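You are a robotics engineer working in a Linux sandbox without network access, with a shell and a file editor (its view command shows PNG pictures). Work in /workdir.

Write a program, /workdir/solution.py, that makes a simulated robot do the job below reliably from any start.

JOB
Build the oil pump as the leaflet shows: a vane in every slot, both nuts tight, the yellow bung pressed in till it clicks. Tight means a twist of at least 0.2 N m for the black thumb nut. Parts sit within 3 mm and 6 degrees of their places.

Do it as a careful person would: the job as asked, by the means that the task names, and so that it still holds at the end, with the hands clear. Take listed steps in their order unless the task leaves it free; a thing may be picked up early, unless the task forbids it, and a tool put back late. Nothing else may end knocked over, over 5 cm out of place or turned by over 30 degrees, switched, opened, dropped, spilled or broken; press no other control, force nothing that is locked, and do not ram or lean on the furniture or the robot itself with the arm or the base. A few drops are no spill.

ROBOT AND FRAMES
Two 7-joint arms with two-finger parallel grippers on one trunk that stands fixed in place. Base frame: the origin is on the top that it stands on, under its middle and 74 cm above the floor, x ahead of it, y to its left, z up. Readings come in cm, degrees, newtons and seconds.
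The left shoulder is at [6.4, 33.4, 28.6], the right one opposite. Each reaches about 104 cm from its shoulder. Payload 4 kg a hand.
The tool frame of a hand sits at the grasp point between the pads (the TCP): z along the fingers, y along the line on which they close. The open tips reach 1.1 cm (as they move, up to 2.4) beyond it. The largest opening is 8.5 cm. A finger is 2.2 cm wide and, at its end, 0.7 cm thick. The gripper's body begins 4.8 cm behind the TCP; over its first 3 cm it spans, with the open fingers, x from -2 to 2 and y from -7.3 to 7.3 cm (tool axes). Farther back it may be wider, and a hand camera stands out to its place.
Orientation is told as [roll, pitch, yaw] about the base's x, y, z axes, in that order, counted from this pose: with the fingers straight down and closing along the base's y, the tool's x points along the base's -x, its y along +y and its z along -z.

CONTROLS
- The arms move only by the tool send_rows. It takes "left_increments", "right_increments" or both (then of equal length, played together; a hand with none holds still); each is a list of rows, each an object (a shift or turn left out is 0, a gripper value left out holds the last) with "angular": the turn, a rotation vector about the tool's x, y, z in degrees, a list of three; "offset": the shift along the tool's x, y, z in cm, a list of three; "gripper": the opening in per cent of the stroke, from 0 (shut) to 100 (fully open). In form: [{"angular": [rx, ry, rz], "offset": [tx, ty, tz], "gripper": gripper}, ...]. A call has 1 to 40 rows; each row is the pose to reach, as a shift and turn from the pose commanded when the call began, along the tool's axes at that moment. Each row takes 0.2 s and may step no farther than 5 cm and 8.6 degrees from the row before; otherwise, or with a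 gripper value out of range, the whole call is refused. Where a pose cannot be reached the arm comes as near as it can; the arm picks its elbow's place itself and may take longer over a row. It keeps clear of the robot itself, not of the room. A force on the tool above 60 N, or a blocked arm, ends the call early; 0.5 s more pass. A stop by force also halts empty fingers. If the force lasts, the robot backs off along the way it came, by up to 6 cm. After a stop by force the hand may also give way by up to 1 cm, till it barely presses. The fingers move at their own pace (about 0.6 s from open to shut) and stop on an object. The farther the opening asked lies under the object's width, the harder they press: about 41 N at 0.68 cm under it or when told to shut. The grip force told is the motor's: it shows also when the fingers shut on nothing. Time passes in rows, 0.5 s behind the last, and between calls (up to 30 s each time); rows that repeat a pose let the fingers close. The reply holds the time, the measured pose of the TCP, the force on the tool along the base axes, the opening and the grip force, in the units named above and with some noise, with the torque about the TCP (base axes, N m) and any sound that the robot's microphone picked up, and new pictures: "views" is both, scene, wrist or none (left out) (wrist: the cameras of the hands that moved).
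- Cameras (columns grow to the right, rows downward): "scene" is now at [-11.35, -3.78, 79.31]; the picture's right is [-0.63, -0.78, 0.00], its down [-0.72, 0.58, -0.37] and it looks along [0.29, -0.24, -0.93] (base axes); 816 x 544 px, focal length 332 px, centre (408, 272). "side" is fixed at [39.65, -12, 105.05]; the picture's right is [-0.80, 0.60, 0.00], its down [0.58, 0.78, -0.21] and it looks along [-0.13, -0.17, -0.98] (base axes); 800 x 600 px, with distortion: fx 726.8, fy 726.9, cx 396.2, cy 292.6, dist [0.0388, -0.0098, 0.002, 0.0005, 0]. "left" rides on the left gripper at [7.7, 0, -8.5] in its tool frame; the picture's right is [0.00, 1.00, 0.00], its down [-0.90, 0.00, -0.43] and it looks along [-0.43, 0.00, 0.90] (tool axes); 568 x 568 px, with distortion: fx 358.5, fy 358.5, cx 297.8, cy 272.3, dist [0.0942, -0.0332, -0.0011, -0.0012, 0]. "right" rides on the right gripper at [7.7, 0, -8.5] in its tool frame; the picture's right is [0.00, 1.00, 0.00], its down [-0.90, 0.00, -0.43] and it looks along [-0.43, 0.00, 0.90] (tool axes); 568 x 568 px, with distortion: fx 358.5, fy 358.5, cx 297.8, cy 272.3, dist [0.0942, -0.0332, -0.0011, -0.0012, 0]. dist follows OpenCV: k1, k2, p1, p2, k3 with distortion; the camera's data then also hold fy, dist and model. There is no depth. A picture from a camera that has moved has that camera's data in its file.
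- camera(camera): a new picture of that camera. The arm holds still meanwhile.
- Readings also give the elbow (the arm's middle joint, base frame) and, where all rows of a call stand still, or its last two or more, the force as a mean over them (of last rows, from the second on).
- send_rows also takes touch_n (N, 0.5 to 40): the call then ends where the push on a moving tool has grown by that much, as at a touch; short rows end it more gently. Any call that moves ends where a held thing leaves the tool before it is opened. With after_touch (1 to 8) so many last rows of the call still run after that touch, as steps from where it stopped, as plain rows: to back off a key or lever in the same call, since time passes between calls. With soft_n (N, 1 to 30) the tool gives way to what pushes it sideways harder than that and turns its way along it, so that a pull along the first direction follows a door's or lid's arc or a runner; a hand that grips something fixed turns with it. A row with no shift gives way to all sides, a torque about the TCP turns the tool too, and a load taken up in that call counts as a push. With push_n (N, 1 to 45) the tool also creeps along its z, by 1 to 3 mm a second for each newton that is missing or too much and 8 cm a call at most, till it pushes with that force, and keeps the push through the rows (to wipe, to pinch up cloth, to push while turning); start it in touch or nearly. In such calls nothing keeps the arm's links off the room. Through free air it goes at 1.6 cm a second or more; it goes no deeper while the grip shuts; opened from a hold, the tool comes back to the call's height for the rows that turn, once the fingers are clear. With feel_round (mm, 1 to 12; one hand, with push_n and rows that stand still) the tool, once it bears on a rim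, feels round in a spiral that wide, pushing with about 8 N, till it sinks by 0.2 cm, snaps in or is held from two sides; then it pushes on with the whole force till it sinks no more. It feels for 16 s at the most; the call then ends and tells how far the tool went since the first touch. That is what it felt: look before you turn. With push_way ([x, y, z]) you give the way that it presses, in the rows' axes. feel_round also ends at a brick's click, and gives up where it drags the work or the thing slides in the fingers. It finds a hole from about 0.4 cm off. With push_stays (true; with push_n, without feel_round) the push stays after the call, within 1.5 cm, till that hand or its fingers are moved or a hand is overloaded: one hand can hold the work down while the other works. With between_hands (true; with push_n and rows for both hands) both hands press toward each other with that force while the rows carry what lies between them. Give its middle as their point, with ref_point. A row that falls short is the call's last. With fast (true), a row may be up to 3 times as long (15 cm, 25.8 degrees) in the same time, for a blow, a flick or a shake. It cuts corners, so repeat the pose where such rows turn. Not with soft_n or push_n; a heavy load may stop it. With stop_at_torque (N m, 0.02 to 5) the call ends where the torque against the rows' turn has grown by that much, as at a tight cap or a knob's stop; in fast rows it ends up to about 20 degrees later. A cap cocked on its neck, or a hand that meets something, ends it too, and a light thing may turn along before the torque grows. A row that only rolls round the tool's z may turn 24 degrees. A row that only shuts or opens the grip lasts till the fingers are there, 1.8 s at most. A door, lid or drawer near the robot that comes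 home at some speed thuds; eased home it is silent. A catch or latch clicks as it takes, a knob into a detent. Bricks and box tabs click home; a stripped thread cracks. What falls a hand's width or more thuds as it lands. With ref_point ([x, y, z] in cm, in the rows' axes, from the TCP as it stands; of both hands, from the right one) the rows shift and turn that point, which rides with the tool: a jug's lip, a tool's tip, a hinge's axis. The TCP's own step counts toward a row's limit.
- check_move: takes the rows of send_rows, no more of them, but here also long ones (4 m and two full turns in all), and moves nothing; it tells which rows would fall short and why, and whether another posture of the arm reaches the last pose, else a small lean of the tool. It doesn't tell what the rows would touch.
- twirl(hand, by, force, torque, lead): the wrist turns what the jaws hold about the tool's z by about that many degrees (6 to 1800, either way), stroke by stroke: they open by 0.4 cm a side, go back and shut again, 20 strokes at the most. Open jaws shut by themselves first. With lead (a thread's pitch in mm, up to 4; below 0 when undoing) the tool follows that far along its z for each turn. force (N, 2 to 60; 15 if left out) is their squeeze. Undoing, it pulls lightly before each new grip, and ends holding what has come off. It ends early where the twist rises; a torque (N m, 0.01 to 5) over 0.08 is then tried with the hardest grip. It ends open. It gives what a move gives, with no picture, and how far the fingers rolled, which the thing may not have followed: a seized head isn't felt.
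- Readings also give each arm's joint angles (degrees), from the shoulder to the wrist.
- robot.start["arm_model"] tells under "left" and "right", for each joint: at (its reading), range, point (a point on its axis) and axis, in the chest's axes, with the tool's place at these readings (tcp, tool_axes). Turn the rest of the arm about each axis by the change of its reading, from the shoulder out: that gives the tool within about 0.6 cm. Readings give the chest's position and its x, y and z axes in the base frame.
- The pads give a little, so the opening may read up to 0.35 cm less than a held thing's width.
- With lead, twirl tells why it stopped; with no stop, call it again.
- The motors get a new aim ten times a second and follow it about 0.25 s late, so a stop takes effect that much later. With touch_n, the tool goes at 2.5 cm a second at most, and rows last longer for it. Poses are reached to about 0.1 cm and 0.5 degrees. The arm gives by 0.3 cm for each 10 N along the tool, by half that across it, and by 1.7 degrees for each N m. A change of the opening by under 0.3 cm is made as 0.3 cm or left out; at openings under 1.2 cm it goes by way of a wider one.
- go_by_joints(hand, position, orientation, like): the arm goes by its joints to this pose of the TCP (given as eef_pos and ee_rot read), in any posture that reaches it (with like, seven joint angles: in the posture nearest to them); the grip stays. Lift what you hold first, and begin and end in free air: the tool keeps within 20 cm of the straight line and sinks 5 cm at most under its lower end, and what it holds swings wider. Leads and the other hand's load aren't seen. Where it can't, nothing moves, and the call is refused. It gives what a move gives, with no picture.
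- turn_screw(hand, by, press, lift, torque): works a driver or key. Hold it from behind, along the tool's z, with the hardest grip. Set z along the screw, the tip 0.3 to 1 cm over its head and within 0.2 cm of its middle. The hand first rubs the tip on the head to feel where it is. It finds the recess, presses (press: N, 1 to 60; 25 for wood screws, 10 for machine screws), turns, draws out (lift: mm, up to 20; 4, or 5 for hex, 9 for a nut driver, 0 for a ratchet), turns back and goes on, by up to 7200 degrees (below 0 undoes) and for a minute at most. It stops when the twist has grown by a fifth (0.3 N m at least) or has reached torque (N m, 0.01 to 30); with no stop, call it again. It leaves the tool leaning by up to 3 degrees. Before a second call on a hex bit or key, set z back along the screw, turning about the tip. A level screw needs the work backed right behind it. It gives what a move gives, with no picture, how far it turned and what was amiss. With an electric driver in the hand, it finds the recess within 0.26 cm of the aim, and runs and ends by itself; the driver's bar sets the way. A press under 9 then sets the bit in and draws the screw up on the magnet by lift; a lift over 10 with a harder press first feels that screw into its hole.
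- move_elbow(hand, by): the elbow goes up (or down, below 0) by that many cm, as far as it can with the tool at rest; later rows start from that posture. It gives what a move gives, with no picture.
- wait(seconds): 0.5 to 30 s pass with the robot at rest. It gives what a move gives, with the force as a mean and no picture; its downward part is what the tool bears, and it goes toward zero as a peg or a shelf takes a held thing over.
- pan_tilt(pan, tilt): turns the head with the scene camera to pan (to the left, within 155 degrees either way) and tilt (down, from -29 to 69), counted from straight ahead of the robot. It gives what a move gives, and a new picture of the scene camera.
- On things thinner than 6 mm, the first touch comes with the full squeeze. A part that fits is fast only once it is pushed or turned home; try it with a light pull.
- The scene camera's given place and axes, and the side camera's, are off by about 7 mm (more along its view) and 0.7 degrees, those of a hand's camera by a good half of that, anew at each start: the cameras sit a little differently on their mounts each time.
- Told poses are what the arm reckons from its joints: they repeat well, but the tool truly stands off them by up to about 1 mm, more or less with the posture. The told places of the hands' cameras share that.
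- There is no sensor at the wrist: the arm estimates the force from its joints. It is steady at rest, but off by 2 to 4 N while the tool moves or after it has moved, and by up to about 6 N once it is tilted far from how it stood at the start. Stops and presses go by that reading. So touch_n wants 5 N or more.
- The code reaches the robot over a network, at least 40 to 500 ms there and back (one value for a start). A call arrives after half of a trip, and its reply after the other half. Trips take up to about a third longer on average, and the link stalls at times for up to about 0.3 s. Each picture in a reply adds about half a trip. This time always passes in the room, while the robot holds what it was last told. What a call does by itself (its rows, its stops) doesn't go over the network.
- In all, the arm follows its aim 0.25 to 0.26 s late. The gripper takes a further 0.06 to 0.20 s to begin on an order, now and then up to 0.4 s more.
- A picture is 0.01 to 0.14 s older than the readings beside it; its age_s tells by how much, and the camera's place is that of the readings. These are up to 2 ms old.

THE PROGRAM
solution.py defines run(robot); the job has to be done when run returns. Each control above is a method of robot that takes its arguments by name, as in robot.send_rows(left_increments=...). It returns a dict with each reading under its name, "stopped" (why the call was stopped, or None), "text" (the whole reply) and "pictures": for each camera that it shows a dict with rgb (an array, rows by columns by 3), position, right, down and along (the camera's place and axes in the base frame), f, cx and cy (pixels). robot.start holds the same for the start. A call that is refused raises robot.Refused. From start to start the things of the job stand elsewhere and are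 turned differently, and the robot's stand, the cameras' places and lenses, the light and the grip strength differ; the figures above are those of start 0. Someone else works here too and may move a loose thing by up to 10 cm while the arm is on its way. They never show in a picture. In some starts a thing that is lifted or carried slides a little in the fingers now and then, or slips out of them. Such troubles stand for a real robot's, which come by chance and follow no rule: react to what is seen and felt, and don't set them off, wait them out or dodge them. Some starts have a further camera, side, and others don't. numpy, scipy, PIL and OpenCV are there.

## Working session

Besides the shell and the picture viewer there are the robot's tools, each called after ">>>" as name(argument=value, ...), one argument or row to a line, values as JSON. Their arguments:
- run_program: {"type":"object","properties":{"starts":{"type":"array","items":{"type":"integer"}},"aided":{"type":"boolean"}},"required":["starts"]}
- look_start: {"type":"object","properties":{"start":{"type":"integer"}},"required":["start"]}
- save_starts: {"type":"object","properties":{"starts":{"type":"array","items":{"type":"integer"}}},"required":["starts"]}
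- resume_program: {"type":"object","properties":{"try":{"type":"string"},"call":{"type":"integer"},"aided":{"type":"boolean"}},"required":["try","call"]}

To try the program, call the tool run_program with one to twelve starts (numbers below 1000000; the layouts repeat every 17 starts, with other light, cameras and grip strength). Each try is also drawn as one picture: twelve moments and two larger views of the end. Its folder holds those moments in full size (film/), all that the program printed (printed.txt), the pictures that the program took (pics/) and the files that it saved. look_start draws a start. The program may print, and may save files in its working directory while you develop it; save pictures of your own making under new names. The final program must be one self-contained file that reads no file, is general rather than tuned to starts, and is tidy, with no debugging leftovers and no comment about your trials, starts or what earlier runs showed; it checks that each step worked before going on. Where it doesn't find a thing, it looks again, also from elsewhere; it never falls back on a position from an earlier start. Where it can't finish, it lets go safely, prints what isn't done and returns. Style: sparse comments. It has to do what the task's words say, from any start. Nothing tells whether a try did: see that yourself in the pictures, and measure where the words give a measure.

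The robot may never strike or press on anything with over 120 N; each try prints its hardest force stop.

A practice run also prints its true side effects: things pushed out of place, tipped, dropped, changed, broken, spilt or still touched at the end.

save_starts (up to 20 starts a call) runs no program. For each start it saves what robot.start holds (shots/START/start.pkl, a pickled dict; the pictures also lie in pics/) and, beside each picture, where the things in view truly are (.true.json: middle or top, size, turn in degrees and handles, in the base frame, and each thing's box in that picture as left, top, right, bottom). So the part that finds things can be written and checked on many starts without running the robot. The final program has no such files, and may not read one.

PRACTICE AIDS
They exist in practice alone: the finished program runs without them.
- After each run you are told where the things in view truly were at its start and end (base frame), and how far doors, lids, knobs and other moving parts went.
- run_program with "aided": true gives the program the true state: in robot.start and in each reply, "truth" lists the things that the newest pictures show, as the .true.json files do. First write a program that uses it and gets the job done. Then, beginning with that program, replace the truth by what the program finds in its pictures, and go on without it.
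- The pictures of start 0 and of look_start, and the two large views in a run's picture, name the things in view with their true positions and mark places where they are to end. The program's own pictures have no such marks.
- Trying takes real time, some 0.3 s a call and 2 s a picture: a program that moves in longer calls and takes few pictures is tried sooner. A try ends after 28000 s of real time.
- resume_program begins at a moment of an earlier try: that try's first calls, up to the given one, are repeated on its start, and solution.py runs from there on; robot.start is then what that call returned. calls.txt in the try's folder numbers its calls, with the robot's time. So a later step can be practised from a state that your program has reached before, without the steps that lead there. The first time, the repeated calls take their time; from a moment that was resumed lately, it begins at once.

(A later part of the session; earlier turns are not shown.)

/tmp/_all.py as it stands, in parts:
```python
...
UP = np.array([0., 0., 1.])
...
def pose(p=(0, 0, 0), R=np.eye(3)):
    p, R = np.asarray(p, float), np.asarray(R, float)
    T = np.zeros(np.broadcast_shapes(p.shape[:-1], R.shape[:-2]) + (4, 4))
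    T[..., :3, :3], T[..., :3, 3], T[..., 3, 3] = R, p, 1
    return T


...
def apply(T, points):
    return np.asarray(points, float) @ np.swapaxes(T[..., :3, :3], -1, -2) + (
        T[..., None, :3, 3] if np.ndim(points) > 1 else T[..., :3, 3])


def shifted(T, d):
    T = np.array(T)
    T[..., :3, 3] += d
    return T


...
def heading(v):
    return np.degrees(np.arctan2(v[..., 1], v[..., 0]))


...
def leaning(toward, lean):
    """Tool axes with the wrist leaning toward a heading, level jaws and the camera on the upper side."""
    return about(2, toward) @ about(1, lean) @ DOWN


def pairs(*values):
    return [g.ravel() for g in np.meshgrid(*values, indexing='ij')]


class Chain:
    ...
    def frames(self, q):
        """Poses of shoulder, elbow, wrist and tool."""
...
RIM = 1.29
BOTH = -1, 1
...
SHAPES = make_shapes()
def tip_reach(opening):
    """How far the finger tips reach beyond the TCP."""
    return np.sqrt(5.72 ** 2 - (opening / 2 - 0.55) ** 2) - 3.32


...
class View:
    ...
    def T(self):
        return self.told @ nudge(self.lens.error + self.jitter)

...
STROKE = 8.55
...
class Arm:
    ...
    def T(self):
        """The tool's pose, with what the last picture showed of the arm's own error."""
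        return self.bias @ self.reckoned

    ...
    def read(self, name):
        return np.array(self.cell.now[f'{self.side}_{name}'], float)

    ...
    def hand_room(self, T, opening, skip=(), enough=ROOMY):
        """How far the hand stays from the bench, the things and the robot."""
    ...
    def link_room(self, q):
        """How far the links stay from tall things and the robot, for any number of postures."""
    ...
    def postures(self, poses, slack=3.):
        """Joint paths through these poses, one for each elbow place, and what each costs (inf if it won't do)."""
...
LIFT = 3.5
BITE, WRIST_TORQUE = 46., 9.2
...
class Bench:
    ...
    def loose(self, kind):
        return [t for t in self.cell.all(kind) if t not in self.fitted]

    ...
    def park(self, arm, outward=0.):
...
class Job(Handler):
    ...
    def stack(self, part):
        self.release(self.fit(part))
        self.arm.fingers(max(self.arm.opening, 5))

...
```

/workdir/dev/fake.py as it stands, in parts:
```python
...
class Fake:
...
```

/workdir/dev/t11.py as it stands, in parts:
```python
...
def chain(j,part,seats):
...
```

```bash
cd /workdir && cat src/h_bench.py src/i_job.py
```

```text
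TALLEST = 27.
STOCK = {'ring': 1, 'cover': 1, 'rotor': 1, 'plate': 2, 'rack': 2, 'nut': 2, 'bung': 1}
ON_END = about(1, 90)
ON_SIDE = about(0, 90)
FALLEN = {
    'plate': [np.eye(3)],
    'ring': [ON_SIDE],
    'cover': [about(0, 180), ON_SIDE],
    'rotor': [ON_END, ON_END @ about(2, 30)],
    'vane': [ON_END @ about(2, 90), ON_END],
    'nut': [ON_END, about(0, 180)],
    'bung': [ON_END, about(0, 180)],
}
TIPPING = {'cover': about(1, 70), 'nut': about(1, 100), 'bung': about(1, 105)}


def resting(kind, R, level):
    """The pose of a part that lies on the bench with its middle over the origin."""
    shape = SHAPES[kind]
    x, y, _ = R @ shape.centre
    return pose([-x, -y, level - (shape.corners @ R.T)[:, 2].min()], R)


def pockets(rack):
    return [rack.T @ flat(k * RACK_PITCH, 0, RACK_FLOOR, 90) for k in (-1, 0, 1)]


def nested(thing, nests, across=0.45):
    """The one of these upright poses on whose axis the thing sits, or None."""
    near = [T for T in nests if np.linalg.norm((thing.centre - T[:3, 3])[:2]) < across]
    flipped = tilt_of(thing.T) > 165 and thing.kind not in ('cover', 'nut', 'bung')
    return near[0] if near and (tilt_of(thing.T) < 15 or flipped) else None


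class Bench:
    """Finds the things on the bench and keeps track of them."""

    def __init__(self, robot):
        self.cell = cell = Cell(robot)
        rods = [rod(a.foot, a.foot + 32 * UP, 4.9) for a in cell.arms]
        rods += [rod((0, 0, 0), (0, 0, 10), 5.), rod((7, 0, 9), (-10, 0, 9), 3.), rod((0, 0, 9), (-13, 0, 75), 2.2)]
        self.posts = Thing('posts', np.eye(4), Shape(rods))
        self.main = self.arm = self.planner = self.body = self.wood = None
        self.overview, self.fitted, self.ghosts, self.last_seen = [], [], [], {}

    def others(self, *but):
        return [self.posts] + [t for t in self.cell.things if t not in but]

    def loose(self, kind):
        return [t for t in self.cell.all(kind) if t not in self.fitted]

    def sweep(self, arm):
        """Pictures from high above, all round an arm's foot and behind the head's post."""
        views, tries = [], ((29, 0), (26, 0), (29, 8), (26, 15), (26, 25))
        stations = [[(a - back * np.sign(a), reach) for reach, back in tries] for a in range(-110, 111, 44)]
        stations.append([(-120 * np.sign(arm.foot[1]), 22)])
        arm.fingers(STROKE)
        for options in sorted(stations, reverse=bool(heading(arm.T[:3, 3] - arm.foot) > 0)):
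            for toward, reach in options:
                T = pose(arm.foot + about(2, toward) @ (reach, 0, TALLEST + 5), leaning(toward + 180, 17))
                found = arm.posture([T], arm.q)
                if found and arm.hand_room(T, STROKE) > 2:
                    with contextlib.suppress(Blocked):
                        arm.travel(found[0][0])
                        views.append(arm.look())
                        break
        return views

    def note_obstacles(self, views, centre):
        for leaflet in find_leaflets(views, centre, self.others()):
            if all(np.linalg.norm(leaflet.centre - t.centre) > 20 for t in self.cell.all('leaflet')):
                self.cell.things.append(leaflet)
        for pot in find_pots(views, centre, self.others()):
            if all(pot.clearance(t) > 0 for t in self.cell.things):
                self.cell.things.append(pot)

    def park(self, arm, outward=0.):
        for bearing in (outward + np.array([0, 20, 40, -20])) * np.sign(arm.foot[1]):
            T = pose(arm.foot + about(2, bearing) @ (32, 0, TALLEST + 13), leaning(bearing + 180, 0))
            found = arm.posture([T], arm.q)
            if found:
                with contextlib.suppress(Blocked):
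                    return arm.travel(found[0][0])
        raise Blocked('no place to park the arm')

    def find_pump(self):
        """Looks round with the arm on whose side the hands stand, then with the other."""
        cell = self.cell
        arms = cell.arms if sum(a.T[1, 3] for a in cell.arms) > 0 else cell.arms[::-1]
        for arm in arms:
            if arm.T[2, 3] < TALLEST + 7:
                arm.move(shifted(arm.T, (TALLEST + 7 - arm.T[2, 3]) * UP), 3)
        for arm, other in (arms, arms[::-1], arms):
            cell.level = TALLEST
            self.arm, self.planner = arm, Planner(arm)
            self.park(other)
            self.overview = views = self.sweep(arm)
            body = find_body(views, [self.posts])
            if body and calibrate(views, body, [self.posts], 1.6, 0.05) > 0.45:
                self.main, self.body, cell.level = arm, body, 0.
                cell.things = [body]
                self.note_obstacles(views, arm.foot)
                return
        raise Trouble("the pump's body is nowhere to be seen")

    def study_pump(self):
        """Close views of the body give its place, the bench's height and how the camera sits."""
        body, views = self.body, []
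        for _ in range(7):
            views.append(self.close_view(body.centre, 19, views))
            if len(views) >= 4 and calibrate(views, body, self.others(), 0.8, 0.3) > 0.55:
                break
        else:
            raise Trouble("the pump's body can't be measured")
        self.cell.level = body.T[2, 3]
        for thing in self.cell.things[1:]:
            thing.T = shifted(thing.T, self.cell.level * UP)
        sides = [Thing('unions', body.T @ flat(0, 0, 0, turned)) for turned in (0, 180)]
        self.cell.things.append(max(sides, key=lambda t: brassiness(shades(views, apply(t.T, t.shape.spots), self.others()))))
        self.wood = np.median(shades(self.overview, apply(body.T, np.c_[circle(11), np.zeros(24)]), self.others()), axis=0)

    def rests(self, kind):
        upright = pose([0, 0, self.cell.level + PIN_TOP * (kind == 'plate')])
        return [upright] + [resting(kind, R, self.cell.level) for R in FALLEN.get(kind, ())]

    def seek(self, views, kind, count, centre, reach, least=0.42):
        """Adds the best things of a kind that the views show; they are sought upright first."""
        found = []
        for rest in self.rests(kind):
            if sum(t.score > 0.6 for t in found) < count:
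                found += sightings(views, kind, rest, centre, reach, self.others())
        added = []
        for thing in sorted(found, key=lambda t: -t.score):
            if len(added) < count and thing.score > least and all(thing.clearance(t) > -0.3 for t in self.cell.things):
                self.cell.things.append(thing)
                added.append(thing)
        return added

    def take_stock(self, views):
        """Finds the parts, and the racks and stands that hold them."""
        cell = self.cell
        for kind, count in STOCK.items():
            for thing in self.seek(views, kind, count - len(cell.all(kind)), self.body.centre, 46):
                if kind == 'rack':
                    cell.things += [Thing('vane', T) for T in pockets(thing)]
                elif kind == 'plate' and thing.T[2, 3] > cell.level + 1:
                    foot = shifted(thing.T, -PIN_TOP * UP)
                    cell.things += [Thing('board', shifted(t.T, (foot - t.T)[:3, 3] / 2)) for t in cell.all('stand')]
                    cell.things.append(Thing('stand', foot))
        self.seek(views, 'block', 1 - len(cell.all('block')), self.body.centre, 46, 0.6)

    def close_view(self, target, distance, taken=()):
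        refused = []
        for _ in range(6):
            q = self.planner.vantage(target, distance, taken, refused, self.body.centre)
            try:
                self.arm.travel(q)
                return self.arm.look()
            except Blocked:
                refused.append(self.arm.chain.tool(q))
        raise Trouble('no way to a place to look from')

    def close_views(self, target, distance, count):
        views = []
        self.arm.fingers(STROKE if self.arm.hand_room(self.arm.T, STROKE) > 1 else self.arm.opening)
        for _ in range(count):
            views.append(self.close_view(target, distance, views))
        return views

    def woody(self, views, points):
        """For each colour that the views show at these points, whether it is that of the bare bench."""
        ratio = shades(views, points, self.others()) / self.wood
        return (np.ptp(ratio, axis=1) < 0.16 * ratio.mean(1)) & (ratio.min(1) > 0.55)

    def nests(self, kind):
        """The empty holders into which a part may have fallen."""
        holders = {'vane': [T for rack in self.cell.all('rack') for T in pockets(rack)],
                   'plate': [shifted(stand.T, PIN_TOP * UP) for stand in self.cell.all('stand')]}
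        return [T for T in holders.get(kind, ()) if all(nested(t, [T]) is None for t in self.cell.all(kind))]

    def plausible(self, thing, views):
        """A real part lies in a holder, or else rests on something and has the bench round it."""
        if any(np.linalg.norm(thing.centre - ghost) < 1 for ghost in self.ghosts):
            return False
        nest = nested(thing, self.nests(thing.kind))
        if nest is not None and -0.35 < thing.bottom - nest[2, 3] < (0.35 if thing.kind == 'vane' else 6):
            if thing.kind == 'vane':
                thing.T = nest
            return True
        rim = at(thing.centre[:2] + circle(thing.shape.radius + 1), self.cell.level)
        return (abs(support(thing, self.cell.level, self.others())) < 0.35 and not coincides(thing, self.others())
                and np.mean([*self.woody(views, rim), True]) > 0.4)

    def suspects(self, views, kind, place, reach, wide=False):
        """What the views show near a place that may be a part of this kind, the surest first."""
        level, others = self.cell.level, self.others()
        nests = [T for T in self.nests(kind) if np.linalg.norm((T[:3, 3] - place)[:2]) < reach]

        def sure(things):
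            return sorted([t for t in things if t and t.score > 0.25 and self.plausible(t, views)], key=lambda t: -t.score)

        if kind in SMALL and not wide:
            return sure(small_parts(views, kind, place, reach, self.body, self.wood, others, nests))
        found = sure([t for rest in self.rests(kind) for t in sightings(views, kind, rest, place, reach, others)]
                     + [best_fit(views, kind, [T], level, others) for T in nests])
        if not wide and not (found and found[0].score > 0.55):
            found = sure(found + leaning_parts(views, kind, place, reach, level, others))
        return found

    def verify(self, suspect):
        """The part as close views show it, or None."""
        views = self.close_views(suspect.centre, 13 + 1.5 * suspect.shape.radius, 3)
        found = self.suspects(views, suspect.kind, suspect.centre, 3)
        if suspect.kind not in SMALL:
            refit = best_fit(views, suspect.kind, [suspect.T], self.cell.level, self.others())
            if self.plausible(refit, views):
                found.append(refit)
        return max(found, key=lambda t: t.score, default=None)

    def search(self, kind, near):
        """Looks for a part round the place where it was last, then over the whole bench."""
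        places, seen = list(at(np.vstack([[0, 0], circle(13, n=6)]) + near[:2], self.cell.level)), []
        if kind != 'vane':
            places.insert(1, None)
        for place in places:
            with contextlib.suppress(Trouble):
                self.retreat()
                if place is None:
                    suspects = self.suspects(self.sweep(self.arm), kind, self.body.centre, 50, True)
                else:
                    suspects = self.suspects(self.close_views(place, 25, 3), kind, place, 13)
                tried = [t.centre for t in seen if t.score < 0.33]
                for suspect in suspects[:3]:
                    if all(np.linalg.norm(suspect.centre - other) > 1 for other in tried):
                        tried.append(suspect.centre)
                        suspect.score = 0.
                        seen.append(self.verify(suspect) or suspect)
                        if seen[-1].score > 0.47:
                            break
            if seen and seen[-1].score > 0.47:
                break
        part = max(seen, key=lambda t: t.score, default=None)
        if not part or part.score < 0.33:
            self.ghosts = []
            raise Missing(f'no {kind} is to be seen')
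        self.cell.things.append(part)
        return part

    def confirm(self, part, view):
        """Measures a loose part from close by; false if it isn't there."""
        before, others = part.T, self.others()
        spin = 0.01 if PERIOD.get(part.kind) == 0 and abs(before[2, 2]) > 0.9 else 10
        racks = [t for t in self.cell.all('rack') if part.kind == 'vane' and nested(part, pockets(t)) is not None]
        for rack in racks:
            was, vanes = rack.T, [t for t in self.loose('vane') if nested(t, pockets(rack)) is not None]
            lock_on([Trace(view, t, others) for t in (rack, *vanes)], rack, slides(rack.centre, 0.5, 0.07, (-1, 0, 1)))
            fit_on_bench([view], rack, others, (2.5, 1.5), (0.08, 0.08, 0.05, 0.05, 0.05, 1))
            for vane in vanes:
                vane.T = rack.T @ inv(was) @ vane.T
        starts, freedom = [part.T], (0.08, 0.08, 0.02, 0.3, 0.3, 2)
        if not racks:
            lock_on([Trace(view, part, others)], part, slides(part.centre, 0.6, 0.07, (-6, -3, 0, 3, 6) if spin > 1 else (0,)))
            starts, freedom = [part.T, before], (1, 1, 0.08, 0.2, 0.2, spin)
        for T in starts:
            part.T = T
            part.score = fit_on_bench([view], part, others, (2.5, 1.5) if racks else (4, 2.5, 1.5), freedom)
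            if part.score > 0.34 and tinted(part.kind, colour([view], part, others)):
                return True
        part.T = before
        return False

    def retreat(self):
        """Lifts the hand, with what it holds, till it is in free air."""
        arm = self.arm
        if not arm.held and arm.read('finger_force') > 3 and arm.opening > 0.2:
            arm.fingers(slack_opening(arm.opening))
        for _ in range(8):
            if arm.room(arm.q) > 1:
                return
            arm.move(shifted(arm.goal, UP), 0.5, touch_n=20.)

    def free_spots(self, part):
        """Bare places on the bench where the arm moves freely, those near the part first."""
        bearing, reach = pairs(np.arange(-120, 121, 6), np.arange(21, 42, 3))
        places = self.arm.foot + reach[:, None] * (about(2, bearing) @ (1, 0, 0)) + self.cell.level * UP
        radius, spots = part.shape.radius + 2, []
        disc = at(np.vstack([circle(r, n=14) for r in np.linspace(0.8, radius, 5)]), 0.05)

        def cost(place):
            walls = sum(14 - t.distance(place[None] + 8 * UP, 14) for t in self.cell.all('leaflet'))
            return np.linalg.norm(place - part.centre) + abs(np.linalg.norm(place - self.arm.foot) - 31) + 2 * walls

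        for place in sorted(places, key=cost):
            if (any(np.linalg.norm(place - s) < 7 for s in spots)
                    or min(t.distance(place + disc) for t in self.others(part)) < 1.5):
                continue
            bare = self.woody(self.overview, place + disc)
            if len(bare) >= len(disc) and bare.mean() > 0.97:
                spots.append(place)
                if len(spots) == 5:
                    break
        return spots
TOUCH = 12.
PLATE, ROTOR = 0.6, 2.4
NUT_START, NUT_SEAT, BOSS_TOP, BUNG_SEAT = 8.18, 7.62, 8.1, 7.2


class Handler(Bench):
    """Takes parts, carries them and puts them down."""

    def stops(self, part, rests, fall=0.25):
        """Places on the bench where the part may be put down, turned in one of these ways."""
        level = self.cell.level
        return [Seat(flat(*spot[:2], 0, yaw) @ resting(part.kind, R, level), LIFT, 0, fall, level + 0.02)
                for spot in self.free_spots(part) for R in rests for yaw in range(0, 360, 30)]

    def detour(self, planner, part, seats):
        """A carry to a place on the bench from which the work can go on, or None."""
        upright = self.stops(part, [np.eye(3)])
        fallen = [(self.stops(part, [R]), upright) for R in FALLEN[part.kind]]
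        for stops, onward in [(upright, seats), *fallen]:
            for _ in range(8):
                way = stops and planner.carry(part, stops)
                if not way:
                    break
                if onward and self.planner.carry(part, onward, way.put.part, 600):
                    return way
                stops = [s for s in stops if gap(s.T, way.put.part)[0] > 4 or gap(s.T, way.put.part)[1] > 40]
        stops = part.kind in TIPPING and tilt_of(part.T) > 135 and self.stops(part, [TIPPING[part.kind]], 0.6)
        return stops and planner.carry(part, stops)

    def plan(self, part, seats):
        return self.planner.carry(part, seats) or self.detour(self.planner, part, seats)

    def press(self, part, way, depth, force, shift=0 * UP):
        """Presses on a part with the shut fingers, and may draw it along."""
        arm = self.arm
        arm.travel(way.q)
        if self.body.clearance(part) < 1:
            arm.register(arm.look(), [self.body] + [t for t in self.fitted if t is not part], self.others())
        arm.fingers(0)
        arm.move(shifted(way.tool, 0.5 * UP), 1., touch_n=20.)
        arm.move(shifted(way.tool, -depth * UP), 0.1, touch_n=force)
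        if shift.any():
            arm.play([arm.goal] * 4 + list(arm.line(shifted(arm.goal, shift), 0.25)),
                     push_n=force, push_way=(-arm.goal[2, :3]).tolist())
        arm.move(shifted(arm.goal, LIFT * UP), 0.7)
        arm.fingers(5)

    def drag(self, part):
        """Draws a part that is hemmed in toward the open; false if there is no way."""
        others = self.others(part)
        line = part.centre + np.outer(np.arange(0, 6, 0.05), UP)
        top = line[np.argmax([part.distance(p[None]) > 0 for p in line] * (line[:, 2] > part.centre[2] + 0.2))]

        def room(shift):
            moved = Thing(part.kind, shifted(part.T, shift))
            return min([moved.clearance(t, 4) for t in others] + [np.linalg.norm(moved.centre - self.arm.foot) / 6])

        least = min(room(0 * UP), 0) - 0.1
        shifts = [s for r in (2.5, 4.5, 7) for s in at(circle(r, n=24), 0) if all(room(s * k / 8) > least for k in range(1, 9))]
        for shift in sorted(shifts, key=lambda s: np.linalg.norm(s) / 5 - room(s))[:12]:
            way = room(shift) > room(0 * UP) + 0.3 and self.planner.poke(top, part, shift)
            if way:
                self.press(part, way, 0.15, 9., shift)
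                part.T = shifted(part.T, shift)
                return True
        return False

    def relay(self, part, seats):
        """Has the other arm bring a part within easy reach; false if it can't."""
        helper, = [arm for arm in self.cell.arms if arm is not self.main]
        self.park(self.main, 55)
        self.arm = helper
        if all(view.lens is not helper.lens for view in self.overview):
            self.overview += self.sweep(helper)
            self.note_obstacles(self.overview, helper.foot)
            self.park(helper)
        way = self.detour(Planner(helper), part, seats)
        if way:
            helper.fingers(way.opening)
            helper.travel(way.q)
            self.grasp(part, way, np.eye(4))
            self.put_down(way.put)
        self.dismiss()
        return bool(way)

    def dismiss(self):
        self.park(self.arm)
        self.arm = self.main

    def grasp(self, part, way, change):
        """Takes a part that lies by this change off the place for which the way was planned, and lifts it."""
        arm, tool, path = self.arm, change @ way.tool, change @ way.path
        arm.move(path[0], opening=way.opening)
        arm.fingers(way.opening)
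        stopped = arm.play(np.vstack([arm.line(path[2], 0.45), between(path[2], tool, np.arange(1, 5) / 4)]), touch_n=TOUCH)
        if stopped and gap(arm.T, tool)[0] > 0.25:
            stopped = arm.move(tool, 0.2, touch_n=TOUCH) and gap(arm.T, tool)[0] > 0.25
        else:
            stopped = False
        if not stopped:
            arm.fingers(0)
        if stopped or not -0.5 < arm.opening - way.width < 0.25 or arm.opening < 0.12:
            arm.fingers(way.opening)
            arm.move(path[0])
            self.planner.shunned.append(way.tool)
            part.misses += 1
            raise Lost(part, "couldn't be gripped")
        arm.held, arm.width, arm.hold = part, way.width, self.squared(inv(arm.T) @ change @ way.part, way.grip)
        arm.play(np.vstack([arm.line(path[2], 0.35), path[1::-1]]))
        if arm.room(arm.q) < 0:
            self.retreat()

    def fetch(self, part, seats):
        """Takes the part; gives the way to a seat, or to a place on the bench where it can be gripped anew."""
        arm = self.arm
        for _ in range(7):
            way = self.plan(part, seats)
            if not way:
                hemmed = min(part.clearance(t) for t in self.others(part)) < 1
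                self.sighted(part)
                if not (hemmed and self.drag(part) or self.relay(part, seats) or self.drag(part)):
                    break
                raise Lost(part, 'has been moved into the open')
            wide = max([w for w in (6.5, 5., 3.5) if arm.hand_room(way.hover, w) > 0.8] + [way.opening])
            if arm.opening > wide + 0.5 and arm.hand_room(way.hover, arm.opening) < 1.2 or arm.opening < wide - 0.5:
                arm.fingers(wide)
            self.planner.shunned.append(way.tool)
            arm.travel(way.q)
            self.planner.shunned.pop()
            before = part.T
            if not self.confirm(part, arm.look()):
                raise Lost(part, "isn't where it was")
            if gap(part.T, before)[0] < 0.5 and gap(part.T, before)[1] < 4:
                self.grasp(part, way, part.T @ inv(before))
                return way.put
        self.planner.shunned.clear()
        raise Trouble(f'no way to grip the {part.kind}')

    def sighted(self, part):
        if not self.confirm(part, self.close_view(part.centre, 17)):
            raise Lost(part, "isn't where it was")

    @staticmethod
    def squared(hold, grip):
        """The pads centre a part and turn it flat against themselves."""
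        ideal = inv(grip)
        angle = turn_of(hold[:3, :3] @ ideal[:3, :3].T)[1]
        return pose(hold[:3, 3] * (1, 0, 1), about(1, angle) @ ideal[:3, :3])

    def measure_hold(self, view):
        """Measures how the part lies between the pads, even after a slide; a wide one shows their middle."""
        arm, part, others = self.arm, self.arm.held, self.others()
        axes, expected = view.tool[:3, :3], part.T
        wide = part.kind in ('plate', 'ring')
        roll = 0.4 if wide or part.kind == 'cover' else 1
        freedom = (0.1, 0.05, 0.1, 0.05, 0.4, 0.05) if part.kind == 'vane' else (0.25, 0.1, 0.25, roll, 3, roll)
        refine([Trace(view, part, others)], {part: freedom}, (4, 2.5, 1.5), axes)
        part.score, kept = agreement([Trace(view, part, others)]), part.T
        if part.kind != 'vane':
            x, z, angle = pairs(*[np.arange(-0.9, 0.91, 0.075)] * 2, np.arange(-24, 25, 3))
            frame = pose(apply(expected, part.shape.centre), axes)
            part.T = expected
            lock_on([Trace(view, part, others)], part, frame @ pose(np.c_[x, 0 * x, z], about(1, angle)) @ inv(frame))
            refine([Trace(view, part, others)], {part: (0.4, 0.1, 0.4, roll, 6, roll)}, (4, 2.5, 1.5), axes)
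            slid = agreement([Trace(view, part, others)])
            part.score, part.T = (slid, part.T) if slid > part.score + 0.12 else (part.score, kept)
        arm.hold = inv(view.tool) @ part.T
        if wide and part.score > 0.5:
            aside = np.clip(apply(arm.hold, part.shape.centre)[1], -0.15, 0.15)
            arm.lens.error[0] -= aside
            arm.hold[1, 3] -= aside
            part.T = view.tool @ arm.hold

    def lower(self, way):
        """Slides the held part down onto its seat; tells how far above the planned depth it stopped."""
        arm, seat = self.arm, way.seat
        tool = way.part @ inv(arm.hold)
        arm.settle(shifted(tool, (seat.entry + (0.25 if seat.entry else 0.9)) * UP))
        heights = [*np.arange(seat.entry + 0.75, seat.entry - 0.6, -0.1), *np.arange(seat.entry - 0.7, way.drop, -0.2)]
        short = np.inf
        for _ in range(4):
            left = [h for h in heights if way.drop + 0.02 < h < arm.goal[2, 3] - tool[2, 3] - 0.02] + [way.drop]
            stopped = arm.play(pose(np.outer(left, UP)) @ tool, touch_n=TOUCH)
            before, short = short, arm.T[2, 3] - tool[2, 3] - way.drop
            if not stopped or short < seat.give or short > before - 0.15:
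                break
        return short

    def release(self, way):
        arm = self.arm
        part, arm.held = arm.held, None
        part.T, part.askew = way.part, False
        arm.fingers(slack_opening(arm.width))
        up = way.hover[2, 3] - arm.T[2, 3]
        arm.play([shifted(arm.goal, h * UP) for h in (0.3, 0.7, *np.linspace(1.3, max(up, 1.5), int(up) + 1))])

    def put_down(self, way):
        self.arm.travel(way.q)
        if self.arm is self.main:
            self.measure_hold(self.arm.look())
        self.lower(way)
        part = self.arm.held
        self.release(way)
        if 0.1 < abs(part.T[2, 2]) < 0.9:
            raise Lost(part, 'has been tipped over')

    def set_down(self):
        """Puts the held part on a bare place of the bench."""
        arm, upright, fallen = self.arm, [np.eye(3)], FALLEN[self.arm.held.kind]
        for rests, fall in (upright, 0.25), (fallen, 0.25), (upright, 1.5), (fallen, 1.5), ([arm.held.T[:3, :3]], 1.5):
            stops = self.stops(arm.held, rests, fall)
            way = stops and Planner(arm).deliver(arm.held, stops, inv(arm.hold), arm.width)
            if way:
                return self.put_down(way)
        raise Trouble(f'no place to put the {arm.held.kind} down')
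```

```bash
cd /workdir && cat > dev/t19.py <<'E'
# loads a checkpoint offline
exec(open('/workdir/dev/t11.py').read().split("if __name__=='__main__'")[0])
import __main__
def load(path,k):
    f=Fake(k)
    class U(pickle.Unpickler):
        def persistent_load(self, p):
            return {'class': globals().get(p[1]), 'none': None, 'robot': f, 'now': f.start, 'shape': SHAPES.get(p[1])}[p[0]]
    j,_,_=U(open(path,'rb')).load()
    return j,f
if __name__=='__main__':
    j,f=load('/workdir/runs/047_start101/state0466.pkl',16)
    other,=[a for a in j.cell.arms if a is not j.arm]
    print(j.arm.side,[(t.kind,t.T[:3,3].round(1)) for t in j.cell.things])
    j.park(other)
    nut=j.loose('nut')[0];arm=j.arm
    toward, lean, side = pairs(np.arange(0, 360, 6), np.arange(-45, 46, 5), BOTH)
    R = leaning(toward, lean)
    out = side[:, None] * R[:, :, 1]
    along = np.cross(out, UP)
    spot = apply(nut.T, UP) + RIM * out
    tools = pose(spot + (0.35 - STROKE / 2) * out - 0.55 * along - (tip_reach(STROKE) - 0.55) * R[:, :, 2], R)
    q, costs = arm.postures(np.stack([shifted(tools, d) for d in (LIFT * UP, 0 * UP, 2 * along - 3 * out)], 1))
    _, elbow, wrist, _ = arm.chain.frames(q[:, :, 1])
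    levers = [abs((np.cross(spot[:, None] - wrist[..., :3, 3], push[:, None]) * axis).sum(-1)) / 100
              for push in (out, out - 0.55 * along) for axis in (elbow[..., :3, 2], wrist[..., :3, 1])]
    bites = np.minimum(WRIST_TORQUE / np.nan_to_num(np.max(levers, 0), nan=9), BITE)
    ok=np.isfinite(costs)
    print('reach',ok.any(1).sum(),'bite',(ok&(bites>42)).any(1).sum())
    rows=[]
    for i in np.flatnonzero((ok&(bites>36)).any(1)):
        ks=[k for k in np.flatnonzero(ok[i]&(bites[i]>36))]
        lr=[arm.link_room(q[i,k]).min() for k in ks]
        good=[k for k,l in zip(ks,lr) if l>0.3]
        if not good: continue
        best=None
        for rise in (0,.25,.5):
            tool = shifted(tools[i], rise * UP)
            moves = (-0.6 * out[i], 1.3 * along[i] - 0.6 * out[i], 1.3 * along[i], 0 * UP, LIFT * UP)
            r=[arm.hand_room(shifted(tool, d), STROKE, [nut], 0.6) for d in moves]
            if best is None or min(r)>min(best[1])+.05: best=(rise,r)
        if min(best[1])>0.05: rows.append((bites[i,good].max(),toward[i],lean[i],side[i],round(heading(out[i])),best[0],np.round(best[1],2),len(good)))
    for r in sorted(rows,key=lambda r:-r[0])[:50]: print(*r)
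E
time python3 dev/t19.py
```

```text
right [('body', array([ 16.5, -35.9,  -0.2])), ('leaflet', array([-11.9, -33.5,  -0.2])), ('pot', array([-18.5,   2. ,  -0.2])), ('ring', array([ 16.4, -35.9,   3.1])), ('cover', array([ 16.5, -35.9,   6. ])), ('rotor', array([ 16.5, -35.9,   3. ])), ('plate', array([ 16.5, -36. ,   2.5])), ('plate', array([ 16.5, -35.9,   5.5])), ('stand', array([ 11.2, -62.5,  -0.2])), ('board', array([ 15.7, -62.4,  -0.3])), ('stand', array([ 20.2, -62.4,  -0.3])), ('rack', array([ 18.6, -10.9,  -0.3])), ('rack', array([ 11. , -10.9,  -0.3])), ('vane', array([ 17.8, -36.7,   3.2])), ('vane', array([ 17.8, -35.2,   3.2])), ('vane', array([ 15.1, -35.2,   3.2])), ('vane', array([ 15.1, -36.7,   3.2])), ('vane', array([ 16.5, -37.5,   3.2])), ('vane', array([ 16.5, -34.4,   3.2])), ('nut', array([ 16.5, -40. ,   7.2])), ('nut', array([ 16.4, -31.9,   7.1])), ('bung', array([ 28.1, -13.3,   0.7])), ('block', array([ 31.8, -10.2,  -0.3])), ('unions', array([ 16.5, -35.9,  -0.2]))]
reach 346 bite 95
46.0 222 -30 -1 132 0.5 [0.19 0.59 0.6  0.57 0.6 ] 6
45.794759593710594 78 40 1 168 0.5 [0.1  0.48 0.6  0.39 0.6 ] 2
45.79475959371059 258 -40 -1 168 0.5 [0.1  0.48 0.6  0.39 0.6 ] 6
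45.72679164519647 216 -30 -1 126 0.5 [0.19 0.6  0.6  0.57 0.6 ] 7
45.340145164276294 210 -30 -1 120 0.5 [0.19 0.59 0.6  0.57 0.6 ] 7
45.171839022274035 90 45 1 180 0.5 [0.06 0.41 0.6  0.19 0.26] 2
45.17183902227401 270 -45 -1 180 0.5 [0.06 0.41 0.6  0.19 0.26] 5
45.116366075661624 234 -35 -1 144 0.5 [0.14 0.55 0.6  0.53 0.6 ] 6
45.11636607566161 54 35 1 144 0.5 [0.14 0.55 0.6  0.53 0.6 ] 2
45.054122656957006 204 -30 -1 114 0.5 [0.17 0.6  0.6  0.16 0.6 ] 8
45.00672463536361 240 -35 -1 150 0.5 [0.14 0.55 0.6  0.53 0.6 ] 6
45.00672463536359 60 35 1 150 0.5 [0.14 0.55 0.6  0.53 0.6 ] 2
44.96895249959522 144 -35 -1 54 0.5 [0.14 0.36 0.47 0.16 0.16] 7
44.87242018426606 246 -35 -1 156 0.5 [0.14 0.56 0.6  0.51 0.6 ] 4
44.80215148964336 228 -35 -1 138 0.5 [0.14 0.55 0.6  0.53 0.6 ] 6
44.802151489643265 48 35 1 138 0.5 [0.14 0.55 0.6  0.53 0.6 ] 2
44.772401013333 24 30 1 114 0.5 [0.17 0.6  0.6  0.16 0.19] 5
44.718197449205874 72 40 1 162 0.5 [0.1  0.49 0.6  0.43 0.6 ] 3
44.71819744920575 252 -40 -1 162 0.5 [0.1  0.49 0.6  0.43 0.6 ] 6
44.4238276443498 84 45 1 174 0.5 [0.06 0.41 0.6  0.27 0.6 ] 3
44.42382764434979 264 -45 -1 174 0.5 [0.06 0.41 0.6  0.27 0.6 ] 6
44.101501973962655 42 35 1 132 0.5 [0.14 0.55 0.6  0.53 0.6 ] 3
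44.101501973962655 222 -35 -1 132 0.5 [0.14 0.55 0.6  0.53 0.6 ] 6
44.07523167334364 30 30 1 120 0.5 [0.19 0.59 0.6  0.57 0.57] 3
44.06552318329806 150 -35 -1 60 0.5 [0.14 0.43 0.2  0.53 0.6 ] 9
43.8920004520739 258 -45 -1 168 0.5 [0.06 0.41 0.6  0.33 0.6 ] 6
43.892000452073894 78 45 1 168 0.5 [0.06 0.41 0.6  0.33 0.6 ] 3
43.7590208074754 246 -40 -1 156 0.5 [0.09 0.48 0.6  0.47 0.6 ] 6
43.759020807475395 66 40 1 156 0.5 [0.09 0.48 0.6  0.47 0.6 ] 3
43.53547698429243 252 -45 -1 162 0.5 [0.06 0.41 0.6  0.39 0.6 ] 6
43.5354769842924 72 45 1 162 0.5 [0.06 0.41 0.6  0.39 0.6 ] 3
43.52085597320979 228 -30 -1 138 0.5 [0.19 0.6  0.6  0.57 0.6 ] 3
43.496393195513285 36 35 1 126 0.5 [0.14 0.55 0.6  0.53 0.6 ] 3
43.496393195513285 216 -35 -1 126 0.5 [0.14 0.55 0.6  0.53 0.6 ] 6
43.4571242570116 36 30 1 126 0.5 [0.19 0.6  0.6  0.57 0.6 ] 3
43.32434450145954 246 -45 -1 156 0.5 [0.06 0.41 0.6  0.45 0.6 ] 6
43.324344501459535 66 45 1 156 0.5 [0.06 0.41 0.6  0.45 0.6 ] 3
42.98387256986272 210 -35 -1 120 0.5 [0.14 0.56 0.6  0.52 0.6 ] 6
42.98387256986271 30 35 1 120 0.5 [0.14 0.56 0.6  0.52 0.6 ] 3
42.925637366467896 42 30 1 132 0.5 [0.19 0.59 0.6  0.57 0.6 ] 2
42.90512593227895 240 -40 -1 150 0.5 [0.09 0.49 0.6  0.5  0.6 ] 6
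42.905125932278935 60 40 1 150 0.5 [0.09 0.49 0.6  0.5  0.6 ] 3
42.56173181903393 24 35 1 114 0.5 [0.14 0.56 0.6  0.18 0.6 ] 3
42.56173181903393 204 -35 -1 114 0.5 [0.14 0.56 0.6  0.18 0.6 ] 6
42.5195320346589 240 -45 -1 150 0.5 [0.06 0.41 0.6  0.49 0.6 ] 6
42.519532034658894 60 45 1 150 0.5 [0.06 0.41 0.6  0.49 0.6 ] 3
42.48805148322989 102 -40 1 -168 0.5 [0.1  0.1  0.08 0.1  0.6 ] 3
42.48805148322989 282 40 -1 -168 0.5 [0.1  0.1  0.08 0.1  0.6 ] 3
42.147487633202545 234 -40 -1 144 0.5 [0.09 0.48 0.6  0.51 0.6 ] 5
42.147487633202445 54 40 1 144 0.5 [0.09 0.48 0.6  0.51 0.6 ] 2
real	0m7.638s
user	0m7.638s
sys	0m0.092s
```

```bash
cd /workdir && for d in runs/04[247]_start*; do echo -n "$d "; grep -E "study" $d/log.txt | cut -c1-110 | tr '\n' ' '; grep -B4 -E "twist|no room to t" $d/log.txt | grep -E "sight.*nut" | awk '{printf "%s ", $NF}' | cut -c1-60; grep -E "sight.*cover" $d/log.txt | awk '{printf "cover %s ", $NF}'; echo; done 2>/dev/null | paste - - | cut -c1-230; grep -n "cover\|nut" src/c_shapes.py
```

```text
runs/042_start71 [26 75] study [18.41 50.94  0.02] 90.04 [-0.42  0.34 -0.29 -0.32  0.28  0.42] [14.32 50.94  1.77] 7.52 7.53 7.6 7.6 	cover 6.33 
runs/042_start73 [24 70] study [ 16.46 -46.    -0.01] 89.99 [ 0.13 -0.41 -0.6  -0.39  0.37 -0.21] [ 20.56 -46.     1.74] 7.6 7.59 7.43 7.4 	cover 6.28 
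runs/042_start75 [24 70] study [ 16.51 -46.02   0.02] 90.04 [ 0.16  0.32  0.48  0.23 -0.17 -0.56] [ 20.61 -46.02   1.77] 7.75 7.74 7.5 7.53 	cover 6.36 
runs/042_start76 [26 84] study [ 16.52 -35.96   0.01] 90.04 [ 0.03  0.26 -0.39  0.12 -0.27  0.48] [ 20.61 -35.96   1.76] 7.42 7.4 7.31 7.35 	cover 6.13 
runs/042_start77 [24 68] study [18.53 51.09 -0.09] 89.93 [-0.26  0.17  0.46  0.36 -0.25  0.08] [14.43 51.09  1.66] 7.59 7.6 7.62 7.62 	cover 6.32 
runs/042_start78 [25 72] study [18.51 50.95 -0.07] 90.11 [ 0.4  -0.27 -0.57  0.37  0.    0.09] [14.41 50.94  1.68] 7.64 7.64 7.63 7.63 	cover 6.31 
runs/044_start79 [26 74] study [18.58 50.98 -0.07] 89.95 [-0.12 -0.19  0.44  0.16  0.08 -0.25] [14.48 50.98  1.68] 7.55 7.56 7.39 7.39 	cover 6.09 
runs/044_start80 [26 69] study [ 16.45 -45.98   0.03] 89.95 [-0.06  0.18  0.32 -0.05  0.21  0.18] [ 20.55 -45.98   1.78] 7.58 7.58 7.45 7.42 	cover 6.28 
runs/044_start81 [25 65] study [18.52 51.   -0.14] 89.96 [-0.21 -0.35  0.11 -0.02  0.22  0.09] [14.42 51.    1.6 ] 7.62 7.6 7.61 7.61 	cover 6.31 
runs/044_start82 [26 72] study [ 16.51 -35.97   0.05] 90.09 [ 0.05 -0.16  0.33 -0.24 -0.19  0.14] [ 20.61 -35.96   1.8 ] 7.39 7.47 7.35 7.33 	cover 6.01 
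runs/044_start83 [27 72] study [ 16.5  -45.98   0.01] 89.97 [ 0.08  0.42 -0.07  0.05  0.22 -0.35] [ 20.6  -45.99   1.76] 7.7 7.69 7.44 7.43 	cover 6.35 
runs/044_start84 [26 74] study [ 16.49 -36.    -0.  ] 89.69 [-0.16  0.01  0.38 -0.21 -0.05  0.07] [ 20.59 -36.02   1.75] 7.42 7.42 7.28 7.28 	cover 6.08 
runs/047_start101 [34 78] study [ 16.46 -35.95  -0.23] 90.42 [ 0.41  0.19 -0.05 -0.05  0.19 -0.02] [ 20.56 -35.92   1.51] 7.36 7.39 7.37 7.34 7.31 7.37 7.37 7.32 7.32 7.29 7.29 7.33 	cover 6.27 
runs/047_start85 [34 92] study [ 16.51 -36.03   0.07] 90.29 [ 0.21 -0.04  0.54 -0.41 -0.07  0.08] [ 20.61 -36.01   1.82] 7.5 7.49 7.36 7.33 	cover 6.16 
runs/047_start86 [29 76] study [ 16.46 -46.03   0.02] 90.16 [-0.27  0.28 -0.22 -0.11 -0.13  0.01] [ 20.56 -46.02   1.77] 7.57 7.59 7.42 7.43 	cover 6.25 
runs/047_start88 [31 76] study [18.4  51.   -0.12] 90.08 [ 0.24  0.34 -0.99 -0.18 -0.05  0.41] [14.3  50.99  1.63] 7.52 7.52 7.56 7.55 	cover 6.26 
runs/047_start93 [34 84] study [ 16.51 -36.     0.03] 90.25 [ 0.12 -0.2   0.16 -0.41 -0.26  0.18] [ 20.61 -35.98   1.78] 7.48 7.51 7.37 7.4 	cover 6.12 
runs/047_start98 [30 76] study [18.52 51.06 -0.11] 90.02 [-0.05 -0.16 -0.25 -0.37  0.09  0.49] [14.42 51.06  1.65] 7.61 7.61 7.61 7.6 	cover 6.29 
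151:        'cover': Shape([prism(flange(), 0, 1.32, 0.1), prism(circle(1.39), 1.02, 1.72, 0.05)],
160:        'nut': Shape([prism(circle(RIM, n=32), 0.48, 1.5), prism(circle(0.8), 0, 0.48)], on_faces([circle(0.47, n=16)], 1.5),
```

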